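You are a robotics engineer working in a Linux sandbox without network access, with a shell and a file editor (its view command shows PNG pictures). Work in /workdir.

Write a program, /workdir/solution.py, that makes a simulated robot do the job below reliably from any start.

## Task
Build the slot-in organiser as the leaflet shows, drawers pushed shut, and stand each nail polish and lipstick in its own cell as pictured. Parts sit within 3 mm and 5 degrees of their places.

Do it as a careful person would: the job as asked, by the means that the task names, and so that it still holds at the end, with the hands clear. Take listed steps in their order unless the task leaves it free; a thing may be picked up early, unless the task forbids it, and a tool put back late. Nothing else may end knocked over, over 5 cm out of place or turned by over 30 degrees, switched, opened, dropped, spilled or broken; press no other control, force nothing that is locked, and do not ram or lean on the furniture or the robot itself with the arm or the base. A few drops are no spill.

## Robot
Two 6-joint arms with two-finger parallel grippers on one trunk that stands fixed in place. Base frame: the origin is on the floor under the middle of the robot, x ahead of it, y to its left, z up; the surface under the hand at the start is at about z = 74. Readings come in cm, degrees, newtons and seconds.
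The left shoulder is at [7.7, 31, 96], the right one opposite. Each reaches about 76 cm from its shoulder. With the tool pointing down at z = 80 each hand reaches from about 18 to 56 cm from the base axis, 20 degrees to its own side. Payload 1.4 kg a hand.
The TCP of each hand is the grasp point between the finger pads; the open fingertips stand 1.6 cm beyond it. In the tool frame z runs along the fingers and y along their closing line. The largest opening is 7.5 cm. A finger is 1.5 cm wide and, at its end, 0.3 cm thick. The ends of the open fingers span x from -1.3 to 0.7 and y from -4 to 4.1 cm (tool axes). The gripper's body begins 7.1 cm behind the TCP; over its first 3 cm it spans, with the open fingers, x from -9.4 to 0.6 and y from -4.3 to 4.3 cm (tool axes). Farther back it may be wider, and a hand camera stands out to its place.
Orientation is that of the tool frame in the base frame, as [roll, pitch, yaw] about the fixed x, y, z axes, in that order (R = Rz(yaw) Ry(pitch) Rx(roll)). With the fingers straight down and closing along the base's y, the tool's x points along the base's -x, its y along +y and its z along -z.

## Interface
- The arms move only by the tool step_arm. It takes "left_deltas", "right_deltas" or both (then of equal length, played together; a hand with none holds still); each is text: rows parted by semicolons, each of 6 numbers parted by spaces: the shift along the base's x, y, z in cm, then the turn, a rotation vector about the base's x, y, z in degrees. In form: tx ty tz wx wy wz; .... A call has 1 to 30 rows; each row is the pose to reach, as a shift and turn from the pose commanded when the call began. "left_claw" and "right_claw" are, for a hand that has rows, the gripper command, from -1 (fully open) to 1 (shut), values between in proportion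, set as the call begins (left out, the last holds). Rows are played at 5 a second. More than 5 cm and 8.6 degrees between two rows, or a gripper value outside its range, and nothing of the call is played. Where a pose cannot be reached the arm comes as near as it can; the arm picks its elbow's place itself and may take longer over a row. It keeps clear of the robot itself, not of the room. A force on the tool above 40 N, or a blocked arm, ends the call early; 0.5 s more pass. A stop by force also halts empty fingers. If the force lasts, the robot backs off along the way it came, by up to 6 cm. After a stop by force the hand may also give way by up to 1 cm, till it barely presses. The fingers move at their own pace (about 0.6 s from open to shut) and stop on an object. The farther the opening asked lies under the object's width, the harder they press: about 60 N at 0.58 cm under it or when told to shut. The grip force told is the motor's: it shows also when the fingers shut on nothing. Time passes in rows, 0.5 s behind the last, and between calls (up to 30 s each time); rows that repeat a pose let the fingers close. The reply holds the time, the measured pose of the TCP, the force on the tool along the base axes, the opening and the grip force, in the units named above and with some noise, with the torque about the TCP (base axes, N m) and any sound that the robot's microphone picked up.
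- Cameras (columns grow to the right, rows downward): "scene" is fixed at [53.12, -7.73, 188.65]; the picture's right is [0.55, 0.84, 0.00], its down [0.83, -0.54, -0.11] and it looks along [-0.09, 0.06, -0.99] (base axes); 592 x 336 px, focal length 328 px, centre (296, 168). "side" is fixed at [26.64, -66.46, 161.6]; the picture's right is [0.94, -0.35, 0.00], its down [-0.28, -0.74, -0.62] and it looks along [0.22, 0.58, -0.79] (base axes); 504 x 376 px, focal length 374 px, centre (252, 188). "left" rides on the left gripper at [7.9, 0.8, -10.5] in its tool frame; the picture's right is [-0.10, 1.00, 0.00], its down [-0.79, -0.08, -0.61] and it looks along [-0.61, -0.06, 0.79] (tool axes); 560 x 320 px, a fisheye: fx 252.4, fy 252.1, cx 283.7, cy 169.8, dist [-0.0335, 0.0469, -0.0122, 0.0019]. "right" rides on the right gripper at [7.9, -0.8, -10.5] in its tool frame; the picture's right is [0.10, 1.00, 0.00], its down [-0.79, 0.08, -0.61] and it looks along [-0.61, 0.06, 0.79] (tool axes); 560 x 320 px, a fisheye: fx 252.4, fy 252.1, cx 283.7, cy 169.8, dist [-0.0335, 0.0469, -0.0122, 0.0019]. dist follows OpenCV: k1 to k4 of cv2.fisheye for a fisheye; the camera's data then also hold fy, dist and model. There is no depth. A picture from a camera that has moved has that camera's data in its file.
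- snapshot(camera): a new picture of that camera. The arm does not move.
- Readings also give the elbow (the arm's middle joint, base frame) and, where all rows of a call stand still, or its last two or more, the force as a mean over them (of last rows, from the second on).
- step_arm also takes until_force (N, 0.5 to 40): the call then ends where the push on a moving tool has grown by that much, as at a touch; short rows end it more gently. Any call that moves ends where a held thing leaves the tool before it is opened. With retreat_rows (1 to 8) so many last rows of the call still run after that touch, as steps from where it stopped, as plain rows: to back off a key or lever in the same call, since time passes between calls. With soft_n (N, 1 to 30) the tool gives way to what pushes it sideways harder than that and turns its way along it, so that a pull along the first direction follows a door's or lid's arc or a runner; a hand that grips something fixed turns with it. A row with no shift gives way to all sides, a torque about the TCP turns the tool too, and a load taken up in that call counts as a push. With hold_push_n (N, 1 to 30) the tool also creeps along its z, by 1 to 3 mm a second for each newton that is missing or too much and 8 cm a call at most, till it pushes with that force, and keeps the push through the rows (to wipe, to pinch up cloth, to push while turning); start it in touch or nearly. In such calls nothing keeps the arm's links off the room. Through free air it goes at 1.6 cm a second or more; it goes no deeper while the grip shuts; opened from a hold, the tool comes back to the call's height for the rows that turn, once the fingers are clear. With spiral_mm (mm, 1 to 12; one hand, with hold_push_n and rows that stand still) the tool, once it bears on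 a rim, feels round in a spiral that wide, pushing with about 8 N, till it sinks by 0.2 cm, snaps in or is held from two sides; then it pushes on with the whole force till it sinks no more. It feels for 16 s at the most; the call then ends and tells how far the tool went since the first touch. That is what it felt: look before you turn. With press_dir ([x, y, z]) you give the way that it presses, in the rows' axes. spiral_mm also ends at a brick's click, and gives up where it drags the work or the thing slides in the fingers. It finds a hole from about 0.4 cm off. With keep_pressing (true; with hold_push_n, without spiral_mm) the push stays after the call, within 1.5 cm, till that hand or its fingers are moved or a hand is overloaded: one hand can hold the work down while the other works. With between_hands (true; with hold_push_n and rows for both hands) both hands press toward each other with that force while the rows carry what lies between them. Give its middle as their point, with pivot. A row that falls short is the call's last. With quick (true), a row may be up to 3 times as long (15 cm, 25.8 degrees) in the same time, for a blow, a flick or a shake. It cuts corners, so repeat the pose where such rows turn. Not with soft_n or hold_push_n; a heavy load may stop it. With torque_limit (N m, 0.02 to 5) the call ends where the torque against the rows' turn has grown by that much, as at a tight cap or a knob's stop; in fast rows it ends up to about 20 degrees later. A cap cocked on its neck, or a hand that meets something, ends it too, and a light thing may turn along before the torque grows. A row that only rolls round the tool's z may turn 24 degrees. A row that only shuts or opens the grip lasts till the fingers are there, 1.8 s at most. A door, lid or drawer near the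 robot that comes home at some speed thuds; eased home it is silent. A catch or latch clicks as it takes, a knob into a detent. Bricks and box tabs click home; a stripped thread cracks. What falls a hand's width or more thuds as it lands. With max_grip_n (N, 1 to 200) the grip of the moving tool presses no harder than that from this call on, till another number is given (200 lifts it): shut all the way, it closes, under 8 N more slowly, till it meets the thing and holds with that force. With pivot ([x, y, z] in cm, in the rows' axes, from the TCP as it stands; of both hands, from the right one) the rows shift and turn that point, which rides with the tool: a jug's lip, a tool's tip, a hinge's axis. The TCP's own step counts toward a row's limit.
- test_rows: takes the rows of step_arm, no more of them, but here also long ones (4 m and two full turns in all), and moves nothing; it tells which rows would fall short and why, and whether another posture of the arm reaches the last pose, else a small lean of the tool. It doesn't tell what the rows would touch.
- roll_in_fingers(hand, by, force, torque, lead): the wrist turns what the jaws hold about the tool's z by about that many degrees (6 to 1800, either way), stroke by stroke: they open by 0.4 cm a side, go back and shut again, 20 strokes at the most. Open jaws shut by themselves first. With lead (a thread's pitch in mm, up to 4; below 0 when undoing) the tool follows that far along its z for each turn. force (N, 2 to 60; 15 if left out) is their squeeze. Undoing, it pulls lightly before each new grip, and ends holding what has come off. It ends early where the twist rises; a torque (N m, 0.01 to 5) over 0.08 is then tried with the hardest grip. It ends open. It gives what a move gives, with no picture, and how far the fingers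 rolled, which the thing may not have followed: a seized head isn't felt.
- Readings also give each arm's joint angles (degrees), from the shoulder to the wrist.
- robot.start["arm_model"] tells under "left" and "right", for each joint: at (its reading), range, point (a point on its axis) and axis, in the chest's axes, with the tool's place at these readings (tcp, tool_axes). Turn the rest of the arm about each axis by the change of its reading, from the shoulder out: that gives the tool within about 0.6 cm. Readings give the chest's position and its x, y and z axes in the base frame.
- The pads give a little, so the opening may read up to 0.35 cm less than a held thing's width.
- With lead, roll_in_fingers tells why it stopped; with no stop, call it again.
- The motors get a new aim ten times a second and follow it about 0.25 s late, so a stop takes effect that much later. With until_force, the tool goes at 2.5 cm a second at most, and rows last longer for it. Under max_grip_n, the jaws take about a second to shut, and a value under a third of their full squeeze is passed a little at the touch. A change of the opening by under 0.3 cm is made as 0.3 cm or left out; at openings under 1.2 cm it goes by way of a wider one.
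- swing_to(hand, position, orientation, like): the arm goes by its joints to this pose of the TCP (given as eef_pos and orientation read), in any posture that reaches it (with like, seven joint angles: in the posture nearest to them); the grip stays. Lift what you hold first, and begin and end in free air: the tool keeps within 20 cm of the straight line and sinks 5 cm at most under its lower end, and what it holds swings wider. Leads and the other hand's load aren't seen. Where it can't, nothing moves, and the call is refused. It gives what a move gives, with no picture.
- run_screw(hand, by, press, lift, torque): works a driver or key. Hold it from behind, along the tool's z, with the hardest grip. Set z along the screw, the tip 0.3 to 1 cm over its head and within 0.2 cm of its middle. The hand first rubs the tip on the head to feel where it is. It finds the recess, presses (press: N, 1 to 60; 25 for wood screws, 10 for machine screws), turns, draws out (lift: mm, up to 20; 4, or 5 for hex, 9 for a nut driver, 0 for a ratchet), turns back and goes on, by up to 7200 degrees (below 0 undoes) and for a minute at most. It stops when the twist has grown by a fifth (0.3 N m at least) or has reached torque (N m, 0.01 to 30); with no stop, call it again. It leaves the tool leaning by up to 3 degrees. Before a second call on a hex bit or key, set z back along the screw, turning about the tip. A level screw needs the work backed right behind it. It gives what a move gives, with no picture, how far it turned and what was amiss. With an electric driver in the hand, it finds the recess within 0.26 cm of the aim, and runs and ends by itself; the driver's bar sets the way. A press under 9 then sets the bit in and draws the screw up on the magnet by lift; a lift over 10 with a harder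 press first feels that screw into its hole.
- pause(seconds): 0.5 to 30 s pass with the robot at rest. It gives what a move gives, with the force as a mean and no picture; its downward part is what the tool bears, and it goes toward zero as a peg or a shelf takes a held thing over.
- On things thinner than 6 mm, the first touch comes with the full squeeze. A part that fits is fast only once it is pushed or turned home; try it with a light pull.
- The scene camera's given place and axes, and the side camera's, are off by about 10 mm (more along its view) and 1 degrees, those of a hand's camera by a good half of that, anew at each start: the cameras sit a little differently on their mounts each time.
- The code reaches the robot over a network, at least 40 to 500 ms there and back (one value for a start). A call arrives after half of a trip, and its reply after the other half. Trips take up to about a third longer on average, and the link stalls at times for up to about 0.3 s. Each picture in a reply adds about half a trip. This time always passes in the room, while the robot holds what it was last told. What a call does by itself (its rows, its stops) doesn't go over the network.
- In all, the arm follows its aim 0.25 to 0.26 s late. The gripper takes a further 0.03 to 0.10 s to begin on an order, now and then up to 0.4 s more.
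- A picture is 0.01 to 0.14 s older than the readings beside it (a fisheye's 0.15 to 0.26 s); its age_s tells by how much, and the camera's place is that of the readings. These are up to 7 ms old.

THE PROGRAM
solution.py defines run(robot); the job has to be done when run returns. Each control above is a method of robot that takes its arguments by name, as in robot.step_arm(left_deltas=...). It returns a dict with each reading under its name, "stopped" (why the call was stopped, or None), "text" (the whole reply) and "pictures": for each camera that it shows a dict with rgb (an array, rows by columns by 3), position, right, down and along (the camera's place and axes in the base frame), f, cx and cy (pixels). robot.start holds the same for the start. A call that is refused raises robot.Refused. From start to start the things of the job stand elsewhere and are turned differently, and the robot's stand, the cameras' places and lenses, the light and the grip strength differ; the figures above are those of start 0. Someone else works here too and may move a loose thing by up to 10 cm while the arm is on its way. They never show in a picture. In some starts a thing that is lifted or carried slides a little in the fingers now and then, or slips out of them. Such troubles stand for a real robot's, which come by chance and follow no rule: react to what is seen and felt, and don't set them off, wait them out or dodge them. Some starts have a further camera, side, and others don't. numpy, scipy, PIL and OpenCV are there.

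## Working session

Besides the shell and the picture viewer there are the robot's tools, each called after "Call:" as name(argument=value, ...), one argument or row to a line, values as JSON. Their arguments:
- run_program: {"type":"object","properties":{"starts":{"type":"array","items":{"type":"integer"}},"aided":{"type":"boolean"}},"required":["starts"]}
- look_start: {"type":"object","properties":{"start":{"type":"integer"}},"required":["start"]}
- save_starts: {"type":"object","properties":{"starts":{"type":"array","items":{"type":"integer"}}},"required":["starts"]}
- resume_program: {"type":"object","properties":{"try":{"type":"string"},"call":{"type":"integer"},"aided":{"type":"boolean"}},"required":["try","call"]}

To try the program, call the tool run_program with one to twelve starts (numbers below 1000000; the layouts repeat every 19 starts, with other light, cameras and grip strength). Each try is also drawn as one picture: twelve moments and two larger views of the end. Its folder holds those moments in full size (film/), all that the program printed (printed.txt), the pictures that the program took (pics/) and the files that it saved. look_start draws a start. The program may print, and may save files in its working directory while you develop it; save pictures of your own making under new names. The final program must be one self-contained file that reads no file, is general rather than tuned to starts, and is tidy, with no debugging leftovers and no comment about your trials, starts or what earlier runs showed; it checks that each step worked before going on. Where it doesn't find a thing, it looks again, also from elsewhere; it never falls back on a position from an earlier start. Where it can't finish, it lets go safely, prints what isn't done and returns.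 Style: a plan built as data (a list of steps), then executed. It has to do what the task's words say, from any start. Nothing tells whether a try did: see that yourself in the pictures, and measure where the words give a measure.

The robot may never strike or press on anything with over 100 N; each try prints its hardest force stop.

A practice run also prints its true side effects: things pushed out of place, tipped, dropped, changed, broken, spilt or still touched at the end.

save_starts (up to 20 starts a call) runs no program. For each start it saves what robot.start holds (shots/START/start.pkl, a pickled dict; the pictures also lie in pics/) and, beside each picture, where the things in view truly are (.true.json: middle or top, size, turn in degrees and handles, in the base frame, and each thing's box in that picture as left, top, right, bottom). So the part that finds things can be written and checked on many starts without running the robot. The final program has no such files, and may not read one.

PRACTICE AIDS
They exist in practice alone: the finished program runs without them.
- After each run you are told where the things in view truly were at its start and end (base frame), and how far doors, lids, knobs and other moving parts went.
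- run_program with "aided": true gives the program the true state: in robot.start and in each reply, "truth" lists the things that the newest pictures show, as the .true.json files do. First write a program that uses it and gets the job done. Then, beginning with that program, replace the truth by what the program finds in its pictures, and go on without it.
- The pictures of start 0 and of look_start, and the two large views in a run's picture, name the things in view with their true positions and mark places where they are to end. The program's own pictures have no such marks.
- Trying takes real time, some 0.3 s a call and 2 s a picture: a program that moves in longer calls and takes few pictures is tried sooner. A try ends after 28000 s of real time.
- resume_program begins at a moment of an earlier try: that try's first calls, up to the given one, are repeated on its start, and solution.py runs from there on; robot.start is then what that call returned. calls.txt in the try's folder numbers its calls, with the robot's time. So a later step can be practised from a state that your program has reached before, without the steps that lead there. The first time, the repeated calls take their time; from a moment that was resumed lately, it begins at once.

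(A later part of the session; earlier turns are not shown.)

```bash
cd /workdir && cat src/82_handling.py src/85_steps.py
```

```text
# ----------------------------------------------------------------------------------------------
# Taking, dragging and setting down
# ----------------------------------------------------------------------------------------------


class Lost(Failed):
    """A thing is not where it was taken to be."""

    def __init__(self, thing):
        super().__init__(f"the {thing.name} is not where it was")
        self.thing = thing


def company(world, *things):
    """These things, what carries them, and their neighbours."""
    group = list(things) + world.near(things[-1].centre, 7)
    for thing in group:
        if isinstance(thing.on, Thing):
            group.append(thing.on)
    return list(dict.fromkeys(group))


def behold(world, arms, *things):
    """Looks at things and their neighbours; the things have to show."""
    sight = world.look(arms, company(world, *things)).adopt()
    for thing in reversed(things):
        if not sight.sure(thing, pieces=8):
            raise Lost(thing)
    return sight


def hover(world, arm, thing, at):
    """Brings a hand to a pose given in a thing's axes, by sight."""
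    for _ in range(3):
        if arm.slack(arm.reading(thing.T @ at)) < 0:
            raise NoWay(f"the {thing.name} is just out of reach")
        world.glide(arm, [thing.T @ at])
        behold(world, [arm], thing)
        if apart(arm.T, thing.T @ at)[0] < 0.6:
            break


def reach_for(world, arm, thing, grip, push=(0, 0, 0), shut=0.0):
    """Brings the open fingers round a thing, to a grip given in its axes, and shuts them. Gives the hand's pose
    before they shut."""
    ways = GRASPS[thing.shape]
    top = thing.shape.hull[1, 2] if thing.shape is not RACK else TRAY_FLOOR + 3 * (world["middle divider"].on is thing)
    depth = (max(top, 1.3) - apply(grip, TIP * UP)[2] + 0.5) / -grip[2, 2] + 0.3
    travel(world, arm, arm.within_reach(shift(z=1.5) @ thing.T @ grip @ shift(z=-depth - 2.5)))
    thing.spread = np.maximum(thing.spread, STANDING * (thing.on is None))
    behold(world, [arm], thing)
    world.grip(arm, ways.opening)
    for aside in (0, 0, 0.2, -0.2):
        hover(world, arm, thing, grip @ shift(0, aside, -depth))
        world.move(arm, [thing.T @ grip @ shift(0, aside, z) for z in (0.6 - depth, 0)], 0.6, push=push, spot=TIP * UP)
        before = arm.T
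        if arm.read[2, 3] - arm.aim[2, 3] < 0.45:
            world.grip(arm, shut)
            if abs(arm.opening - ways.width) < 0.35:
                return before
            world.grip(arm, ways.opening)
        world.move(arm, [arm.T @ shift(z=-depth)])
    raise Failed(f"the fingers did not shut on the {thing.name}")


def pick(world, thing, hold):
    """Takes a thing and draws it clear of what it stood on or in."""
    arm, ways, seated = hold.arm, GRASPS[thing.shape], thing.rides_on(world["base"])
    grip = hold.take @ ways.taken[hold.index, hold.slant]
    miss = offset(thing.T @ grip, reach_for(world, arm, thing, grip)) * (1, 0, 1, 0, 1, 0)
    thing.put(arm, inv(ways.held[hold.index] @ step(miss)), IN_HAND, pose(ways.points[hold.index]))
    arm.holds = thing
    if seated:
        withdraw(world, arm)
    else:
        world.move(arm, [pose(0.9 * (thing.T[:3, 2] + UP)) @ arm.T], 0.5)


def seat_of(world, thing):
    parent, at = PLACES[thing.name]
    return world[parent].T @ at


def way_out(thing):
    return np.array([0, -1.0, 0]) if thing.shape is DRAWER else UP


def withdraw(world, arm):
    """Draws a held part straight out of its place, to where its strokes begin."""
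    thing, seat = arm.holds, seat_of(world, arm.holds)
    back = np.abs(way_out(thing)) * (variants(thing.shape)[0][0].at - inv(seat) @ thing.T)[:3, 3]
    world.move(arm, [pose(seat[:3, :3] @ back) @ arm.T], 0.5)


def let_go(world, arm, on, spread):
    """Opens the fingers round what they hold, which now rests on something, and draws them back."""
    thing, ways = arm.holds, GRASPS[arm.holds.shape]
    rests, arm.holds = thing.T, None
    thing.put(on, rests if on is None else inv(on.T) @ rests, spread)
    world.relax(arm)
    world.grip(arm, ways.width + 1.2)
    world.move(arm, [shift(z=0.7) @ arm.T @ shift(z=-3.3)], 0.8)


def parking_spots(world, thing):
    """Free places for a part to stand on the table or on the tray, the best first, with their costs."""
    low, high = thing.shape.hull[:, :2] + [[-0.9], [0.9]]
    radius = min(2.5, (high - low).min() / 2)
    marks = [np.linspace(a + radius, b - radius, math.ceil((b - a - 2 * radius) / 4 - 1e-6) + 1) for a, b in zip(low, high)]
    feet = np.array([(x, y, 1, radius) for x, y in itertools.product(*marks)])
    yaws = [0] if isinstance(thing.shape, Round) else range(0, 360, 30)
    spots = np.array([flat(x, y, z, yaw) for x in range(26, 66, 2) for y in range(-70, 70, 2)
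                      for z in [world.floor((x, y, TABLE))] for yaw in yaws])
    balls, tray = np.vstack([moved(T, feet) for T in spots]), world["tray"]
    gaps = [gaps_to_boxes(balls, other.T, other.shape.hull[None]) for other in world.known() + world.fixtures
            if other not in (thing, tray) and not other.held]
    gaps += [cKDTree(world.kept_free[:, :3]).query(balls[:, :3])[0] - radius - 1, world.on_table(balls) - 3.5]
    inside = (tray.shape.hull[1, :2] - np.abs(apply(inv(tray.T), balls[:, :3])[:, :2])).min(1)
    gaps += [4 * (np.where(balls[:, 2] > TABLE + 1.25, inside, -inside) - radius)]
    gap = np.min(gaps, 0).reshape(len(spots), -1).min(1)
    spots, gap = spots[gap > 1], gap[gap > 1]
    costs = 6 / gap + 0.04 * np.linalg.norm(spots[:, :3, 3] - thing.centre, axis=1)
    best = np.argsort(costs)[:1500]
    return spots[best], costs[best]


def park(world, thing):
    """Stands a part at a free place from which it can be taken to where it belongs."""
    ways, (spots, costs), lifted = GRASPS[thing.shape], parking_spots(world, thing), [[shift(z=2), np.eye(4)]]
    goal = world.site @ place_on_base(thing.name)
    there = {arm: giving(arm, thing.shape, spots, lifted).min(1) + ways.costs for arm in world.arms}
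    later = np.min([(there[arm] + giving(arm, thing.shape, goal, stations(thing.shape)).min(0)).min(1)
                    for arm in world.arms], 0)
    costs = costs + np.minimum(later, 8 + 0.2 * np.linalg.norm(spots[:, :3, 3] - goal[:3, 3], axis=1))
    if thing.held:
        poses = spots[:, None] @ ways.turns @ inv(thing.at)
        now = crowding(world, strain(thing.on, poses, 2), poses, ways.width + 1.2, [thing])
        spots, now = spots @ ways.turns[now.argmin(1)], now.min(1)
    else:
        now = np.min([(there[arm] + taking(arm, thing.shape, thing.T).min((0, 2))).min(1) for arm in world.arms], 0)
    for T in spots[np.argsort(costs + now)[:min(8, np.isfinite(now).sum())]]:
        if thing.held:
            return set_down(world, thing.on, T)
        hold = choose(world, thing, T, lifted)
        if hold:
            pick(world, thing, hold)
            return set_down(world, hold.arm, T @ hold.give)
    raise Failed(f"no free place for the {thing.name}")


def set_down(world, arm, T):
    thing = arm.holds
    travel(world, arm, shift(z=2) @ T @ inv(thing.at))
    world.look([arm], company(world, thing)).adopt()
    world.move(arm, [shift(z=0.4) @ T @ inv(thing.at)], 0.6)
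    world.move(arm, [T @ inv(thing.at)], 0.15, push=-1.5 * UP)
    let_go(world, arm, None, ROUGH / 2)
    thing.at = flat(*thing.at[:2, 3], T[2, 3], yaw_of(thing.at))
    behold(world, [arm], thing)


def in_the_way(world, balls, margin=1.0):
    return [thing for thing in world.small() if gaps_to_boxes(balls, thing.T, thing.shape.hull[None]).min() < margin]


def clear(world, balls, but=()):
    """Parks the bottles and drawers that stand among some balls."""
    kept, world.kept_free = world.kept_free, np.vstack([world.kept_free, balls])
    try:
        for thing in in_the_way(world, balls):
            if thing not in but:
                park(world, thing)
    finally:
        world.kept_free = kept


def glide_path(start, goal, via=None, long_way=False):
    """Poses on the table from one to another: straight, or by a point at which all the turning is done."""
    angle = wrap(yaw_of(goal) - yaw_of(start))
    angle -= long_way * math.copysign(360, angle)
    marks = [np.r_[start[:2, 3], 0], np.r_[goal[:2, 3], angle]]
    if via is not None:
        marks[1:1] = [np.r_[via, 0], np.r_[via, angle]]
    rows = [marks[0]]
    for a, b in zip(marks, marks[1:]):
        rows += list(np.linspace(a, b, math.ceil(np.linalg.norm((b - a) / (2.5, 2.5, 12))) + 1)[1:])
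    return np.array([flat(x, y, TABLE, yaw_of(start) + yaw) for x, y, yaw in rows])


def drags(world, thing, path, crowded):
    """The cheapest series of grips that drag a thing along a path: their cost, and for each the arm, the grip and
    the poses."""
    ways, but = GRASPS[thing.shape], [thing, world["middle divider"]] + world.small()
    grips = ways.taken.reshape(-1, 4, 4)
    fixed = (ways.costs[:, None] + ways.slant_costs).ravel()
    poses = path[:, None] @ grips
    costs = np.array([strain(arm, poses, 1.5) + fixed for arm in world.arms])
    if crowded:
        costs[costs > np.sort(costs, axis=2)[:, :, 150:151]] = np.inf
        costs = np.array([crowding(world, each, shift(z=0.9) @ poses, ways.opening, but) for each in costs])
    plans = {len(path) - 1: (0.0, [])}
    for first in reversed(range(len(path) - 1)):
        worst, plans[first] = np.maximum.accumulate(costs[:, first:], axis=1), (np.inf, [])
        for last in range(first + 1, len(path)):
            side, k = np.unravel_index(np.argmin(worst[:, last - first]), worst[:, 0].shape)
            cost = 3 + worst[side, last - first, k] + plans[last][0]
            if cost < plans[first][0]:
                plans[first] = (cost, [(world.arms[side], grips[k], path[first:last + 1])] + plans[last][1])
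    return plans[0]


def drag(world, thing, arm, grip, path, pull):
    """Pinches a lip or a rail of a thing and slides it along a path, pulling with so many newtons."""
    riders = [other for other in world.small() if world.floor(other.centre) > TABLE and thing.shape is RACK
              and (np.abs(apply(inv(thing.T), other.centre)[:2]) < thing.shape.hull[1, :2]).all()]
    swept = [moved(T, thing.balls) for T in path]
    hand = np.vstack([moved(T @ grip @ shift(z=-back), hand_balls(OPEN / 2)) for T in path for back in (0, 3)])
    first = len(hand) // len(path)
    clear(world, np.vstack(swept + [hand]), but=set(riders) - set(in_the_way(world, hand[:first], 0.5)))
    riders = [other for other in riders if other.T[2, 3] > TABLE + 0.25]
    press, shut = (3.5, GRASPS[RACK].width - 0.22) if thing.shape is RACK else (1.0, 0.0)
    reach_for(world, arm, thing, grip, push=-press * UP, shut=shut)
    before, held = thing.T, inv(arm.T) @ thing.T
    way = pull * unit(path[-1][:3, 3] - path[0][:3, 3])
    try:
        world.move(arm, [T @ inv(held) for T in path[1:]], 0.9, 3.5, push=way - press * UP, spot=TIP * UP)
    finally:
        now = arm.T @ held
        thing.put(None, flat(*now[:2, 3], TABLE, yaw_of(now)), ROUGH / 2)
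        for other in riders:
            other.put(None, thing.T @ inv(before) @ other.T, ROUGH / 2)
        world.relax(arm)
        world.grip(arm, GRASPS[thing.shape].opening)
        world.move(arm, [arm.within_reach(shift(z=1.5) @ arm.T @ shift(z=-4))])
    behold(world, [arm], thing)


# ----------------------------------------------------------------------------------------------
# The steps of the job
# ----------------------------------------------------------------------------------------------

# Room for the organiser, and in front of it for the drawers to go in.
WORK_ROOM = np.array([(x, y, 2, 3.0) for x in np.linspace(-10, 10, 7) for y in np.linspace(-15, 5, 7)])


KNOB = (0, -5.2, 2.0)

# How far the lower corners of a part may be seen from their places: along x and y, and upward.
LEEWAY = {**{shape: (0.35, 0.4, 0.3) for shape in (BACK, SIDE, DECK, LONG, SHORT)}, DRAWER: (0.6, 1, 0.6),
          **{SHAPES[name]: (0.9, 0.9, 0.7) for name in POLISHES + LIPSTICKS}}


def carrying(world, racks, sites, course_of):
    """The cost of carrying all the parts to their places, for each place of the rack and each of the organiser."""
    costs = 0
    for name in ["deck", *RAILS, *DRAWERS]:
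        thing, ways = world[name], []
        starts = racks @ thing.at if thing.on is world["rack"] else thing.T[None]
        for arm in world.arms:
            take = taking(arm, thing.shape, starts).min((1, 3)) + GRASPS[thing.shape].costs
            give = giving(arm, thing.shape, sites @ place_on_base(name), course_of(thing.shape)).min(1)
            ways.append(((np.minimum(take, 6) if name in DRAWERS else take)[:, None] + give).min(-1))
        costs = costs + np.minimum(*ways)
    return costs


def choose_site(world):
    """Decides where the organiser is to stand and how far the rack is to be drawn near, so that every part can be
    carried straight to its place."""
    base, rack = world["base"], world["rack"]
    pulls = np.arange(0, 18, 1.5)
    racks = np.array([rack.T @ shift(y=-pull) for pull in pulls])
    racks = racks[world.on_table(racks[:, :3, 3]) > 6]
    sites = np.array([flat(x, y, TABLE, yaw) for x in np.arange(33, 52, 1.5) for y in range(-28, 13, 2)
                      for yaw in range(-135, -44, 15)])
    rim = np.array([(x, y, 0.5, 0.1) for x in np.linspace(-10.7, 10.7, 7) for y in np.linspace(-5.8, 5.8, 4)])
    points = np.array([moved(T, rim) for T in sites])
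    gap = np.min([gaps_to_boxes(points.reshape(-1, 4), T, hull[None]).reshape(len(sites), -1).min(1) for T, hull in
                  [(racks[-1], RACK.hull)] + [(other.T, other.shape.hull) for other in world.trays() + world.fixtures]], 0)
    free = (gap > 1.5) & (world.on_table(points).min(1) > 1.5)
    sites, costs = sites[free], 4 / gap[free] + np.where(pulls[:len(racks)], 2 + 0.2 * pulls[:len(racks)], 0)[:, None]
    costs = costs + [0.7 * len(in_the_way(world, moved(T, WORK_ROOM))) for T in sites]
    best = np.argsort((costs + carrying(world, racks, sites, stations)).min(0))[:40]
    sites = sites[best]
    costs = costs[:, best] + carrying(world, racks, sites, courses)
    if not np.isfinite(costs).any():
        raise Failed("there is no place for the organiser that the hands can reach")
    near, site = np.unravel_index(np.argmin(costs), costs.shape)
    world.site, world.rack_home, world.rack_near = sites[site], rack.T, racks[near]
    swept = [moved(T, rack.balls) for T in racks[:near + 1]]
    world.kept_free = np.vstack([moved(world.site, WORK_ROOM)] + swept)


def slide(world, thing, goal, pull, vias=(None,)):
    """Drags a thing over the table to a goal."""
    fixed = [thing] + world.small() + [other for other in world.known() if other.on is thing]
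    for _ in range(5):
        if (np.array(apart(thing.T, goal)) < (1.5, 6)).all():
            return
        paths = [glide_path(thing.T, goal, via, long_way) for via in vias for long_way in (False, True)[:len(vias)]]
        rooms = [world.room(shift(z=0.2) @ path, thing.balls + (0, 0, 0.5, 0), fixed) for path in paths]
        ranked = [(drags(world, thing, path, False)[0] + 0.1 * len(path) + 0.7 * len(in_the_way(
            world, np.vstack([moved(T, thing.balls) for T in path]))), k)
                  for k, (path, room) in enumerate(zip(paths, rooms)) if room.min() > min(0.6, room[0] - 0.2, room[-1] - 0.2)]
        plans = (drags(world, thing, paths[k], True) for _, k in sorted(ranked)[:6])
        plan = next((plan for cost, plan in plans if np.isfinite(cost)), None)
        if not plan:
            raise Failed(f"the {thing.name} cannot be dragged to its place")
        drag(world, thing, *plan[0], pull)
    raise Failed(f"the {thing.name} does not follow the hand")


def set_base(world, base):
    """Drags the base to the site, and clears the room round it."""
    x, y = world.site[:2, 3]
    vias = [None, base.T[:2, 3]] + [(x + dx, y + dy) for dx in (0, 3, 7) for dy in (-5, 0, 5)]
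    slide(world, base, world.site, 2.0, vias)
    world.site = base.T
    clear(world, moved(base.T, WORK_ROOM))


def draw_near(world, rack):
    slide(world, rack, world.rack_near, 5.5)


def put_back(world, rack):
    slide(world, rack, blend(world.rack_home, world.rack_near, 0.1), 5.5)


def fetch(world, thing):
    """Takes a thing in a grasp that also serves at its place; what hinders that is moved first."""
    for _ in range(4):
        hold = choose(world, thing, seat_of(world, thing), courses(thing.shape))
        if hold:
            return pick(world, thing, hold)
        hold = choose(world, thing, seat_of(world, thing), courses(thing.shape), but=world.small())
        if hold:
            ways = GRASPS[thing.shape]
            poses = [thing.T @ hold.take @ ways.taken[hold.index, hold.slant],
                     seat_of(world, thing) @ hold.give @ ways.held[hold.index]]
            clear(world, np.vstack([moved(T, hand_balls(ways.opening)) for T in poses]), but=[thing])
        elif thing in world.small():
            park(world, thing)
        else:
            break
    raise Failed(f"the {thing.name} cannot be carried to its place")


def best_strokes(world, arm, thing):
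    """The strokes and the turn of the held part that suit the arm and leave the most room."""
    ways, seat, choices = GRASPS[thing.shape], seat_of(world, thing), []
    for strokes, turned in itertools.product(variants(thing.shape), ways.turns):
        poses = np.array([seat @ stroke.at @ turned @ inv(thing.at) for stroke in strokes])
        cost = crowding(world, strain(arm, poses, margin=0.1), poses, ways.width + 1.2, [thing]).max()
        lever = np.linalg.norm(apply(turned, thing.pivot[:3, 3])[:2] - np.array(strokes[2].spot)[:2])
        choices.append((cost + 0.05 * lever, strokes, turned))
    choices = sorted((choice for choice in choices if np.isfinite(choice[0])), key=lambda choice: choice[0])
    if not choices:
        park(world, thing)
        raise Failed(f"the {thing.name} was held in a way that does not reach its place")
    choices = [choice for choice in choices if np.allclose(choice[2], choices[0][2])]
    thing.attempts += 1
    return choices[(thing.attempts - 1) % len(choices)][1:]


def work_in(world, arm, seat, turned, stroke):
    """Plays one stroke."""
    thing, shake, push = arm.holds, np.array(stroke.shake, float), np.array(stroke.push, float)
    to_tool = turned @ inv(thing.at)
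    start = inv(seat) @ arm.true(arm.aim) @ inv(to_tool)
    rows = np.arange(1, stroke.rows + 1)
    lead = stroke.rows if not shake.any() else max(4, stroke.rows // 2)
    swings = shake * np.sin(2 * math.pi * rows[:, None] / (11, 9, 5, 5, 6, 12)) * ramp(stroke.rows - rows, 0, 2)[:, None]
    poses = [blend(start, stroke.at, min(1, row / lead)) @ about(stroke.spot, swing[3:]) @ pose(swing[:3])
             for row, swing in zip(rows, swings)]
    nudges = min(0.8, 0.5 * np.linalg.norm(push)) * unit(np.diff(swings[:, :3], axis=0, prepend=0).round(3))
    world.play(arm, [arm.reading(seat @ T @ to_tool) for T in poses], seat[:3, :3] @ push,
               apply(inv(to_tool), stroke.spot), rest=1, nudges=nudges @ seat[:3, :3].T)
    spot = apply(inv(seat) @ thing.T @ inv(turned), stroke.spot)
    lag, leeway = apply(stroke.at, stroke.spot) - spot, 1.0 + np.linalg.norm(arm.sent[:3, 3] - arm.aim[:3, 3] - arm.trim)
    if spot[2] > stroke.under or np.linalg.norm(lag) > leeway or (lag * np.sign(push)).max() > 0.9:
        raise Failed(f"the {thing.name} did not slip in")


def broadside(world, thing):
    """The direction from which a flat part shows best in its place."""
    return seat_of(world, thing)[:3, 1] if thing.name in RAILS else None


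def watch(world, arm, thing, spare):
    """Brings the other hand's camera to bear on the held part and its place, if there is room for it."""
    other, across = world.other(arm), broadside(world, thing)
    points = np.vstack([top_points(thing), apply(seat_of(world, thing), corners(thing.shape.hull)[1::2] + 0.1 * UP)])
    try:
        return [arm, look_from(world, [other], points, far=24, height=40, across=across, spare=spare)]
    except NoWay:
        return [arm]


def misfit(thing, T):
    """How far a part is from a pose, in units of its leeway."""
    feet = corners(thing.shape.hull)[::2] * (isinstance(thing.shape, Solid))
    miss = apply(inv(T) @ thing.T, feet) - feet
    return (np.c_[np.abs(miss[:, :2]), miss[:, 2]] / LEEWAY[thing.shape]).max()


def confirm(world, eyes, thing, at):
    """Makes sure that a part which was let go sits at a pose on what carries it; looks again from elsewhere
    before it tells otherwise."""
    base, parent, trouble = world["base"], thing.on, Lost(thing)
    for height in (None, 55, 35):
        if height:
            eyes = [look_from(world, world.arms, top_points(thing), height=height, across=broadside(world, thing))]
        base.spread, thing.spread = np.maximum(base.spread, STANDING), LET_GO
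        if world.look(eyes, company(world, thing, parent)).adopt().sure(thing, 10):
            if misfit(thing, parent.T @ at) < 1:
                return thing.put(parent, thing.at if isinstance(thing.shape, Round) else at, SEATED)
            trouble = Failed(f"the {thing.name} does not sit in its place")
    raise trouble


def fit_in(world, thing):
    """Fetches a part, works it into its place and lets go of it there."""
    parent, base = world[PLACES[thing.name][0]], world["base"]
    if not thing.held:
        fetch(world, thing)
    arm = thing.on
    strokes, turned = best_strokes(world, arm, thing)

    def wanted(stroke):
        return seat_of(world, thing) @ stroke.at @ turned @ inv(thing.at)

    make_room(world, arm, [wanted(strokes[0]), wanted(strokes[-1])])
    travel(world, arm, arm.within_reach(shift(z=0.4 + way_out(thing)[2]) @ wanted(strokes[0])))
    eyes = watch(world, arm, thing, [wanted(strokes[-1])])
    base.spread = np.maximum(base.spread, STANDING)
    behold(world, eyes, thing, parent)
    for _ in range(3):
        world.glide(arm, [wanted(strokes[0])], 0.5, 2)
        behold(world, eyes, thing, parent)
        if (np.array(apart(wanted(strokes[0]), arm.T)) < (0.25, 1.5)).all():
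            break
    seat, at = seat_of(world, thing), PLACES[thing.name][1] @ strokes[-1].at @ turned
    try:
        for stroke in strokes[1:]:
            work_in(world, arm, seat, turned, stroke)
        base.spread = np.maximum(base.spread, STANDING)
        if not world.look(eyes, company(world, thing, parent)).adopt().sure(parent):
            raise Lost(parent)
        if misfit(thing, parent.T @ at) > 1:
            raise Failed(f"the {thing.name} did not go home")
    except Failed:
        thing.spread = IN_HAND
        world.relax(arm)
        withdraw(world, arm)
        raise
    let_go(world, arm, parent, LET_GO)
    confirm(world, eyes, thing, at)


def stand_back(world):
    for arm in world.arms:
        rest(world, arm)


def push_shut(world, drawer):
    """Pushes a drawer home by its knob, with the tips of the shut fingers."""
    base, ways = world["base"], []
    for arm, yaw, lean, slant in itertools.product(world.arms, (0, 180), range(-30, 31, 10), (22, 28, 34)):
        tips = grasp(KNOB, yaw, lean, -slant if yaw else slant)
        poses = np.array([drawer.T @ shift(y=-1.5) @ tips, seat_of(world, drawer) @ tips])
        cost = crowding(world, strain(arm, poses, 3), poses, 0.0, [drawer]).max()
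        ways.append((cost + (lean / 18) ** 2 + 0.03 * apart(arm.T, poses[0])[0] + 0.01 * apart(arm.T, poses[0])[1], arm, tips))
    cost, arm, tips = min(ways, key=lambda way: way[0])
    if not np.isfinite(cost):
        raise Failed(f"the knob of the {drawer.name} is out of reach")
    travel(world, arm, arm.within_reach(drawer.T @ shift(0, -2.5, 4) @ tips))
    base.spread, drawer.spread = np.maximum(base.spread, STANDING), RUNNING
    behold(world, [arm], base)
    world.grip(arm, 0)
    for push in (0.5, 1.2, 2.0):
        world.glide(arm, [drawer.T @ shift(y=-1.2) @ tips])
        world.look([arm], company(world, base, drawer)).adopt()
        seat = seat_of(world, drawer)
        world.move(arm, [seat @ shift(y=0.15) @ tips], 0.3, rest=4, push=push * seat[:3, 1], spot=TIP * UP)
        drawer.at, base.spread = PLACES[drawer.name][1], np.maximum(base.spread, STANDING)
        try:
            behold(world, [arm], base)
        finally:
            gap = max(0.0, -offset(seat_of(world, drawer), arm.T @ inv(tips))[1])
            world.move(arm, [seat @ shift(0, -2.5 - gap, 1) @ tips], 0.6)
        drawer.put(base, PLACES[drawer.name][1] @ shift(y=-gap), SEATED)
        if gap < 0.15:
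            return rest(world, arm)
    raise Failed(f"the {drawer.name} does not shut")
```

```bash
cd /workdir && cat src/88_recover.py src/90_plan.py src/75_survey.py src/70_grasp.py
```

```text
# ----------------------------------------------------------------------------------------------
# Getting over troubles
# ----------------------------------------------------------------------------------------------


def regroup(world, trouble):
    """Brings what is known of the room up to date after a step has failed."""
    for arm in world.arms:
        if arm.holds and arm.opening < GRASPS[arm.holds.shape].width / 2:
            thing, arm.holds = arm.holds, None
            thing.put(None, flat(*thing.T[:2, 3], world.floor(thing.centre), yaw_of(thing.T)), ROUGH)
            trouble = Lost(thing)
    if isinstance(trouble, Lost):
        thing = trouble.thing
        while isinstance(thing.on, Thing):
            thing = thing.on
        if thing.on is None:
            locate(world, thing)
        else:
            thing.spread = 1.5 * IN_HAND


def give_up(world):
    """Sets down what the hands hold, puts the rack back and takes the hands clear, as far as each can be done."""
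    chores = [(park, arm.holds) for arm in world.arms if arm.holds]
    chores += [(put_back, world["rack"])] * (world.site is not None) + [(rest, arm) for arm in world.arms]
    for chore, subject in chores:
        try:
            chore(world, subject)
        except Failed as trouble:
            print(f"Also not done: {trouble}.")


# ----------------------------------------------------------------------------------------------
# The plan
# ----------------------------------------------------------------------------------------------

Step = collections.namedtuple("Step", "words action things")
PLAN = [Step("find the parts", survey, []),
        Step("choose where to build", choose_site, []),
        Step("set the base there", set_base, ["base"]),
        Step("draw the rack near", draw_near, ["rack"]),
        *[Step(f"slot in the {name}", fit_in, [name]) for name in ("back panel", "left side", "right side", "deck")],
        *[Step(words.format(name), action, [name]) for name in DRAWERS
          for words, action in (("slide in the {}", fit_in), ("push the {} shut", push_shut))],
        *[Step(f"slot in the {place} divider", fit_in, [place + " divider"]) for place in ("long", "left", "right", "middle")],
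        Step("put the rack back", put_back, ["rack"]),
        *[Step(f"stand the {name} in its cell", fit_in, [name]) for name in POLISHES + LIPSTICKS],
        Step("take the hands clear", stand_back, [])]
ATTEMPTS = 8


def carry_out(world, step):
    """Does one step; after a trouble it takes stock and tries again."""
    trouble = None
    for _ in range(ATTEMPTS):
        try:
            if trouble:
                regroup(world, trouble)
            return step.action(world, *map(world.things.get, step.things))
        except Failed as error:
            trouble = error
    raise trouble


def run(robot):
    world = World(robot)
    for index, step in enumerate(PLAN):
        try:
            carry_out(world, step)
        except Exception as trouble:
            print(f"Stopped: {trouble}. Not done: " + "; ".join(step.words for step in PLAN[index:]) + ".")
            return give_up(world)
    print("The organiser is built and filled.")


# ----------------------------------------------------------------------------------------------
# Finding the things
# ----------------------------------------------------------------------------------------------

FOUND = 1.0


def stances(thing):
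    """The ways in which a thing may rest, each with the yaws at which its outline differs."""
    if isinstance(thing.shape, Round):
        return [(np.eye(4), [0])]
    return [(np.eye(4), range(0, 90 if thing.shape is DRAWER else 180, 10))]


def top_points(thing):
    return apply(thing.T, corners(thing.shape.hull)[1::2] * (1.02, 1.02, 1.05))


def searching(world, picture, T, but=()):
    """A search in which the things already known are accounted for."""
    search = Search(world, picture, T)
    for thing in world.known() + world.fixtures:
        if thing.shape not in (TRAY, RACK) and not any(thing is other or thing.rides_on(other) for other in but):
            search.claim(thing)
    return search


def pick_out(search, thing, least=FOUND, **where):
    """Looks for a thing in a picture, and takes over its pose if it shows well enough."""
    merit, T = search.find(thing, stances(thing), **where) or (0, None)
    if merit > least:
        thing.put(None, T, ROUGH)
        search.claim(thing)
    return merit > least


def alike(thing, T):
    """The poses at which a thing has the same outline as at T."""
    middle, steps = ((0, 0.79, 0), 90) if thing.shape is DRAWER else ((0, 0, 0), 180)
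    return [T @ about(middle, (0, 0, angle)) for angle in range(0, 360, steps)]


def read_scene(world):
    """Finds the table, the trays, what else stands there and the parts in the fixed camera's picture."""
    picture = world.picture("scene", balance=True)
    search, rack, tray = Search(world, picture, picture.T), world["rack"], world["tray"]
    world.top = ConvexHull(search.table()).equations
    if not (pick_out(search, rack, 0.6) and pick_out(search, tray, 0.6)):
        raise Failed("the trays are not to be seen")
    if len(search.share("wood", rack)) > len(search.share("wood", tray)):
        rack.at, tray.at = tray.at, rack.at
    if np.sum(search.share("white", rack)[:, 1]) < 0:
        rack.at = rack.at @ turn(z=180)
    for name, (_, x, y) in RAILS.items():
        world[name].put(rack, shift(x, y, TRAY_FLOOR), [0.3, 0.15, 0.03, 2.0, 0.2, 0.5])
    world.fixtures = search.fixtures()
    search = searching(world, picture, picture.T, but=[world[name] for name in RAILS])
    pick_out(search, world["deck"], near=tray.centre, within=20)
    for thing in world.things.values():
        if thing.at is None:
            pick_out(search, thing)


def inspect(world, thing, height=52):
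    """Looks at a thing whose place is roughly known with a hand's camera, and finds where and which way round it
    stands. Gives the search in that picture, or None if the thing does not show there."""
    far, before = 22 + 0.4 * np.ptp(thing.shape.hull, axis=0).max(), thing.at
    arm = look_from(world, [arm for arm in world.arms if not arm.holds], top_points(thing), far=far, height=height,
                    across=thing.T[:3, 1] if thing.shape is DECK else None)
    picture = world.hand_picture(arm, balance=True)
    riders = [other for other in world.known() if other.rides_on(thing)]
    search = Search(world, picture, arm.T @ arm.mount)
    for other in world.known():
        if other is not thing and other.shape is thing.shape:
            search.claim(other)
    figure = Thing(thing.name, BUILT) if world["deck"].on is thing else thing
    found, sights = search.find(figure, stances(thing), near=thing.centre, within=14), []
    for T in [before] + [min(alike(thing, T), key=lambda each: apart(each, before)[1]) for T in (found or ())[1:]]:
        thing.put(None, T, ROUGH)
        sight = sighting(world, {arm: picture}, [thing] + riders)
        sights.append((sight.merit(), T, sight))
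    _, thing.at, sight = max(sights, key=lambda each: each[0])
    if thing.shape in (BASE, DECK, DRAWER) and not riders:
        search, poses = Search(world, picture, sight.views[arm].T), alike(thing, sight.nodes[thing].T)
        marks = np.array([search.facing(thing, T) for T in poses])
        if marks.max() < 0.08 and np.sort(marks)[-2] > -0.08:
            thing.at = before
            return None
        sight.nodes[thing].T = thing.at = poses[np.argmax(marks)]
    earlier = min(alike(thing, before), key=lambda each: apart(each, thing.at)[1])
    if (np.array(apart(earlier, thing.at)) < (5, 10)).all():
        thing.put(None, earlier, ROUGH / (1, 1, 1, 1, 1, 4))
    if not sight.settle().settle().adopt().sure(thing):
        thing.put(None, before, ROUGH)
        return None
    return searching(world, picture, arm.T @ arm.mount)


def searches(world, thing):
    """Searches for a thing: in the fixed camera's picture, then with the hands all over the table."""
    free = [arm for arm in world.arms if not arm.holds]
    for arm in free:
        rest(world, arm)
    picture = world.picture("scene")
    yield searching(world, picture, pose(world.scene_shift) @ picture.T, but=[thing])
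    spots = np.array([(x, y, TABLE + 2) for x in (36, 56) for y in range(-60, 61, 20)])
    for spot in sorted(spots, key=lambda each: 0 if thing.at is None else np.linalg.norm(each - thing.centre)):
        try:
            arm = look_from(world, free, spot + corners(box(-8, 8, -8, 8, 0, 0)), far=32, height=60)
        except NoWay:
            continue
        picture = world.hand_picture(arm)
        sighting(world, {arm: picture}, world.near(spot, 8)).adopt()
        yield searching(world, picture, arm.T @ arm.mount, but=[thing])


def locate(world, thing):
    """Finds a loose thing: near where it is taken to be, or else anywhere. Gives the search that showed it."""
    for height in (52, 35, 70) if thing.at is not None else ():
        search = inspect(world, thing, height)
        if search:
            return search
    for search in searches(world, thing):
        search = pick_out(search, thing) and (inspect(world, thing) or inspect(world, thing, 35))
        if search:
            return search
    raise Failed(f"the {thing.name} is nowhere to be seen")


def survey(world):
    """Sets up the cameras and finds every part."""
    for arm in world.arms:
        if not world.calibrate(arm, [(arm.lens, arm.opening)]):
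            world.calibrate(arm, [(world.picture(arm.name), arm.opening)])
        world.move(arm, by_joints(arm, [arm.T, arm.links(REST)[0]]), 3.0, 7.0)
    read_scene(world)
    seen, shifts = [], []
    for thing in map(world.things.get, ["rack", "deck", "base"] + DRAWERS):
        before = None if thing in seen or thing.at is None else thing.centre
        search = locate(world, thing)
        seen.append(thing)
        if before is not None:
            shifts.append((thing.centre - before + world.scene_shift) * (1, 1, 0))
        change, world.scene_shift = np.median(shifts, 0) - world.scene_shift, np.median(shifts, 0)
        world.top[:, 2] -= world.top[:, :2] @ change[:2]
        for other in world.known() + world.fixtures:
            if other not in seen and other.on is None:
                other.at = pose(change) @ other.at
        for other in world.things.values():
            if other.at is None and pick_out(search, other):
                seen.append(other)
    for thing in world.things.values():
        if thing.at is None:
            locate(world, thing)


# ----------------------------------------------------------------------------------------------
# Ways to hold each kind of part
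# ----------------------------------------------------------------------------------------------


def grasp(point, yaw=0.0, lean=0.0, slant=0.0):
    """The tool's pose with the fingertips at a point. At yaw 0 the fingers close along y; they lean in the plane
    of their pads and slant out of it."""
    return pose(point) @ turn(z=yaw) @ turn(x=slant) @ turn(y=lean) @ DOWN @ shift(z=-TIP)


class Grasps:
    """The grasps of one kind of part. Each spot is (point, yaw, cost); turns are those that leave the part alike.
    Grounded fingers stand on the spot with their lowest corner."""

    def __init__(self, shape, spots, width, opening, slant=0, turns=(0,), ease=1.0, grounded=False):
        self.width, self.opening = width, opening
        bulk = hand_balls(opening)[hand_balls(opening)[:, 3] > 1]
        rows = [(point + grounded * 0.65 * abs(math.sin(lean * RAD)) * UP, yaw + flip, lean, cost + (lean / 18) ** 2)
                for point, yaw, cost in spots for flip in (0, 180)[:1 + (len(turns) < 3)] for lean in range(-40, 41, 5)]
        rows = [row for row in rows if gaps_to_boxes(moved(grasp(*row[:3]), bulk), np.eye(4), shape.boxes).min() > 0.6]
        slants = np.linspace(-slant, slant, 9 if slant else 1)
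        self.points, self.costs = np.array([row[0] for row in rows]), np.array([row[3] for row in rows])
        self.held = np.array([grasp(*row[:3]) for row in rows])
        self.taken = np.array([[grasp(*row[:3], angle) for angle in slants] for row in rows])
        self.slant_costs = (slants / 7) ** 2 / ease
        self.turns = np.array([turn(z=angle) for angle in turns])


def along_top(xs, z):
    return [((x, 0, z), 0, 0.15 * abs(x)) for x in xs]


# The base is held by the lip outside a groove, with one finger in that groove.
LIPS = [((x, 5.04, GROOVE_FLOOR), 0, 0.1 * abs(x)) for x in (-6, 0, 6)]
LIPS += [((x, y, GROOVE_FLOOR), 90, 0.6) for x in (-10.24, 10.24) for y in (-2.5, 1)]
BOTH_WAYS, ALL_ROUND = (0, 180), range(0, 360, 15)
GRASPS = {shape: Grasps(shape, *ways) for shape, *ways in [
    (BACK, along_top((-6, -3, 0, 3, 6), 4.0), 0.6, 2.4, 12, BOTH_WAYS),
    (SIDE, along_top((-2.5, 0, 1.2), 4.0), 0.6, 2.4, 12),
    (LONG, along_top((-6.5, -2.2, 2.2, 6.5), 1.8), 0.4, 2.0, 12, BOTH_WAYS),
    (SHORT, along_top((-2.1, 2.1), 1.9), 0.4, 2.0, 12, BOTH_WAYS),
    (DECK, [((x, -4.3, 1.7), 0, 0.4 * abs(x)) for x in (-2.2, 0, 2.2)], 0.8, 2.8, 36, (0,), 6),
    (DRAWER, [((0, -3.17, 3.15), 0, 0)], 0.3, 2.4, 24, (0,), 3),
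    (BASE, LIPS, 1.6, 2.4, 8, (0,), 1, True),
    (RACK, [((0, RAILS["middle divider"][2], TRAY_FLOOR), 0, 0)], 1.4, 3.0, 16),
    *[(SHAPES[name], [((0, 0, 5.8), 0, 0)], 1.48, 3.6, 0, ALL_ROUND) for name in POLISHES],
    *[(SHAPES[name], [((0, 0, 5.2), 0, 0)], 2.2, 4.0, 0, ALL_ROUND) for name in LIPSTICKS]]}

# A way to carry a part: the arm, the grasp, and the part's turn and the slant as it is taken and its turn as it is set.
Hold = collections.namedtuple("Hold", "cost arm index take slant give")


def strain(arm, poses, lift=0.0, margin=0.7):
    """How much it costs an arm to be at true poses, and above them by a lift; infinite where it cannot."""
    slack = arm.slack(arm.reading(poses))
    if lift:
        slack = np.minimum(slack, arm.slack(arm.reading(shift(z=lift) @ poses)))
    return np.where(slack > margin, 2.0 / np.maximum(slack, 0.1) ** 2, np.inf)


def taking(arm, shape, T):
    """The costs of taking a part that stands at one pose or many, by turn, grasp and slant."""
    ways = GRASPS[shape]
    return strain(arm, T[..., None, None, None, :, :] @ (ways.turns[:, None, None] @ ways.taken), 2) + ways.slant_costs


def giving(arm, shape, frames, courses):
    """The costs of bringing a part along the easiest of some courses (lists of offsets from one frame or many), by
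    turn and grasp."""
    ways = GRASPS[shape]
    held = ways.turns[:, None] @ ways.held
    return np.min([np.max([strain(arm, frames[..., None, None, :, :] @ (at @ held)) for at in course], 0)
                   for course in courses], 0)


def crowding(world, costs, poses, opening, but):
    """Adds to finite costs for a hand that comes close to other things; infinite where it touches them."""
    costs, finite = costs.copy(), np.isfinite(costs)
    if finite.any():
        gap = world.room(poses[finite], hand_balls(opening), but)
        costs[finite] += np.where(gap > 0.1, 0.8 / np.maximum(gap, 0.1), np.inf)
    return costs


def choose(world, thing, frame, courses, but=(), arms=None):
    """The best way to carry a thing from where it stands along a course in a frame, or None."""
    ways, holds, but = GRASPS[thing.shape], [], [thing, *but]
    for arm in arms or world.arms:
        take, give = taking(arm, thing.shape, thing.T), giving(arm, thing.shape, frame, courses)
        rough = take.min((0, 2)) + give.min(0) + ways.costs
        idle = np.argsort(rough)[min(40, np.isfinite(rough).sum()):]
        take[:, idle], give[:, idle] = np.inf, np.inf
        take = crowding(world, take, thing.T @ ways.turns[:, None, None] @ ways.taken, ways.opening, but)
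        give = crowding(world, give, frame @ courses[0][-1] @ ways.turns[:, None] @ ways.held, ways.width + 1.2, but)
        total = take.min((0, 2)) + give.min(0) + ways.costs
        index = np.argmin(total)
        turned, slant = np.unravel_index(np.argmin(take[:, index]), take[:, index].shape)
        holds.append(Hold(total[index], arm, index, ways.turns[turned], slant, ways.turns[np.argmin(give[:, index])]))
    best = min(holds, key=lambda hold: hold.cost)
    return best if np.isfinite(best.cost) else None
```

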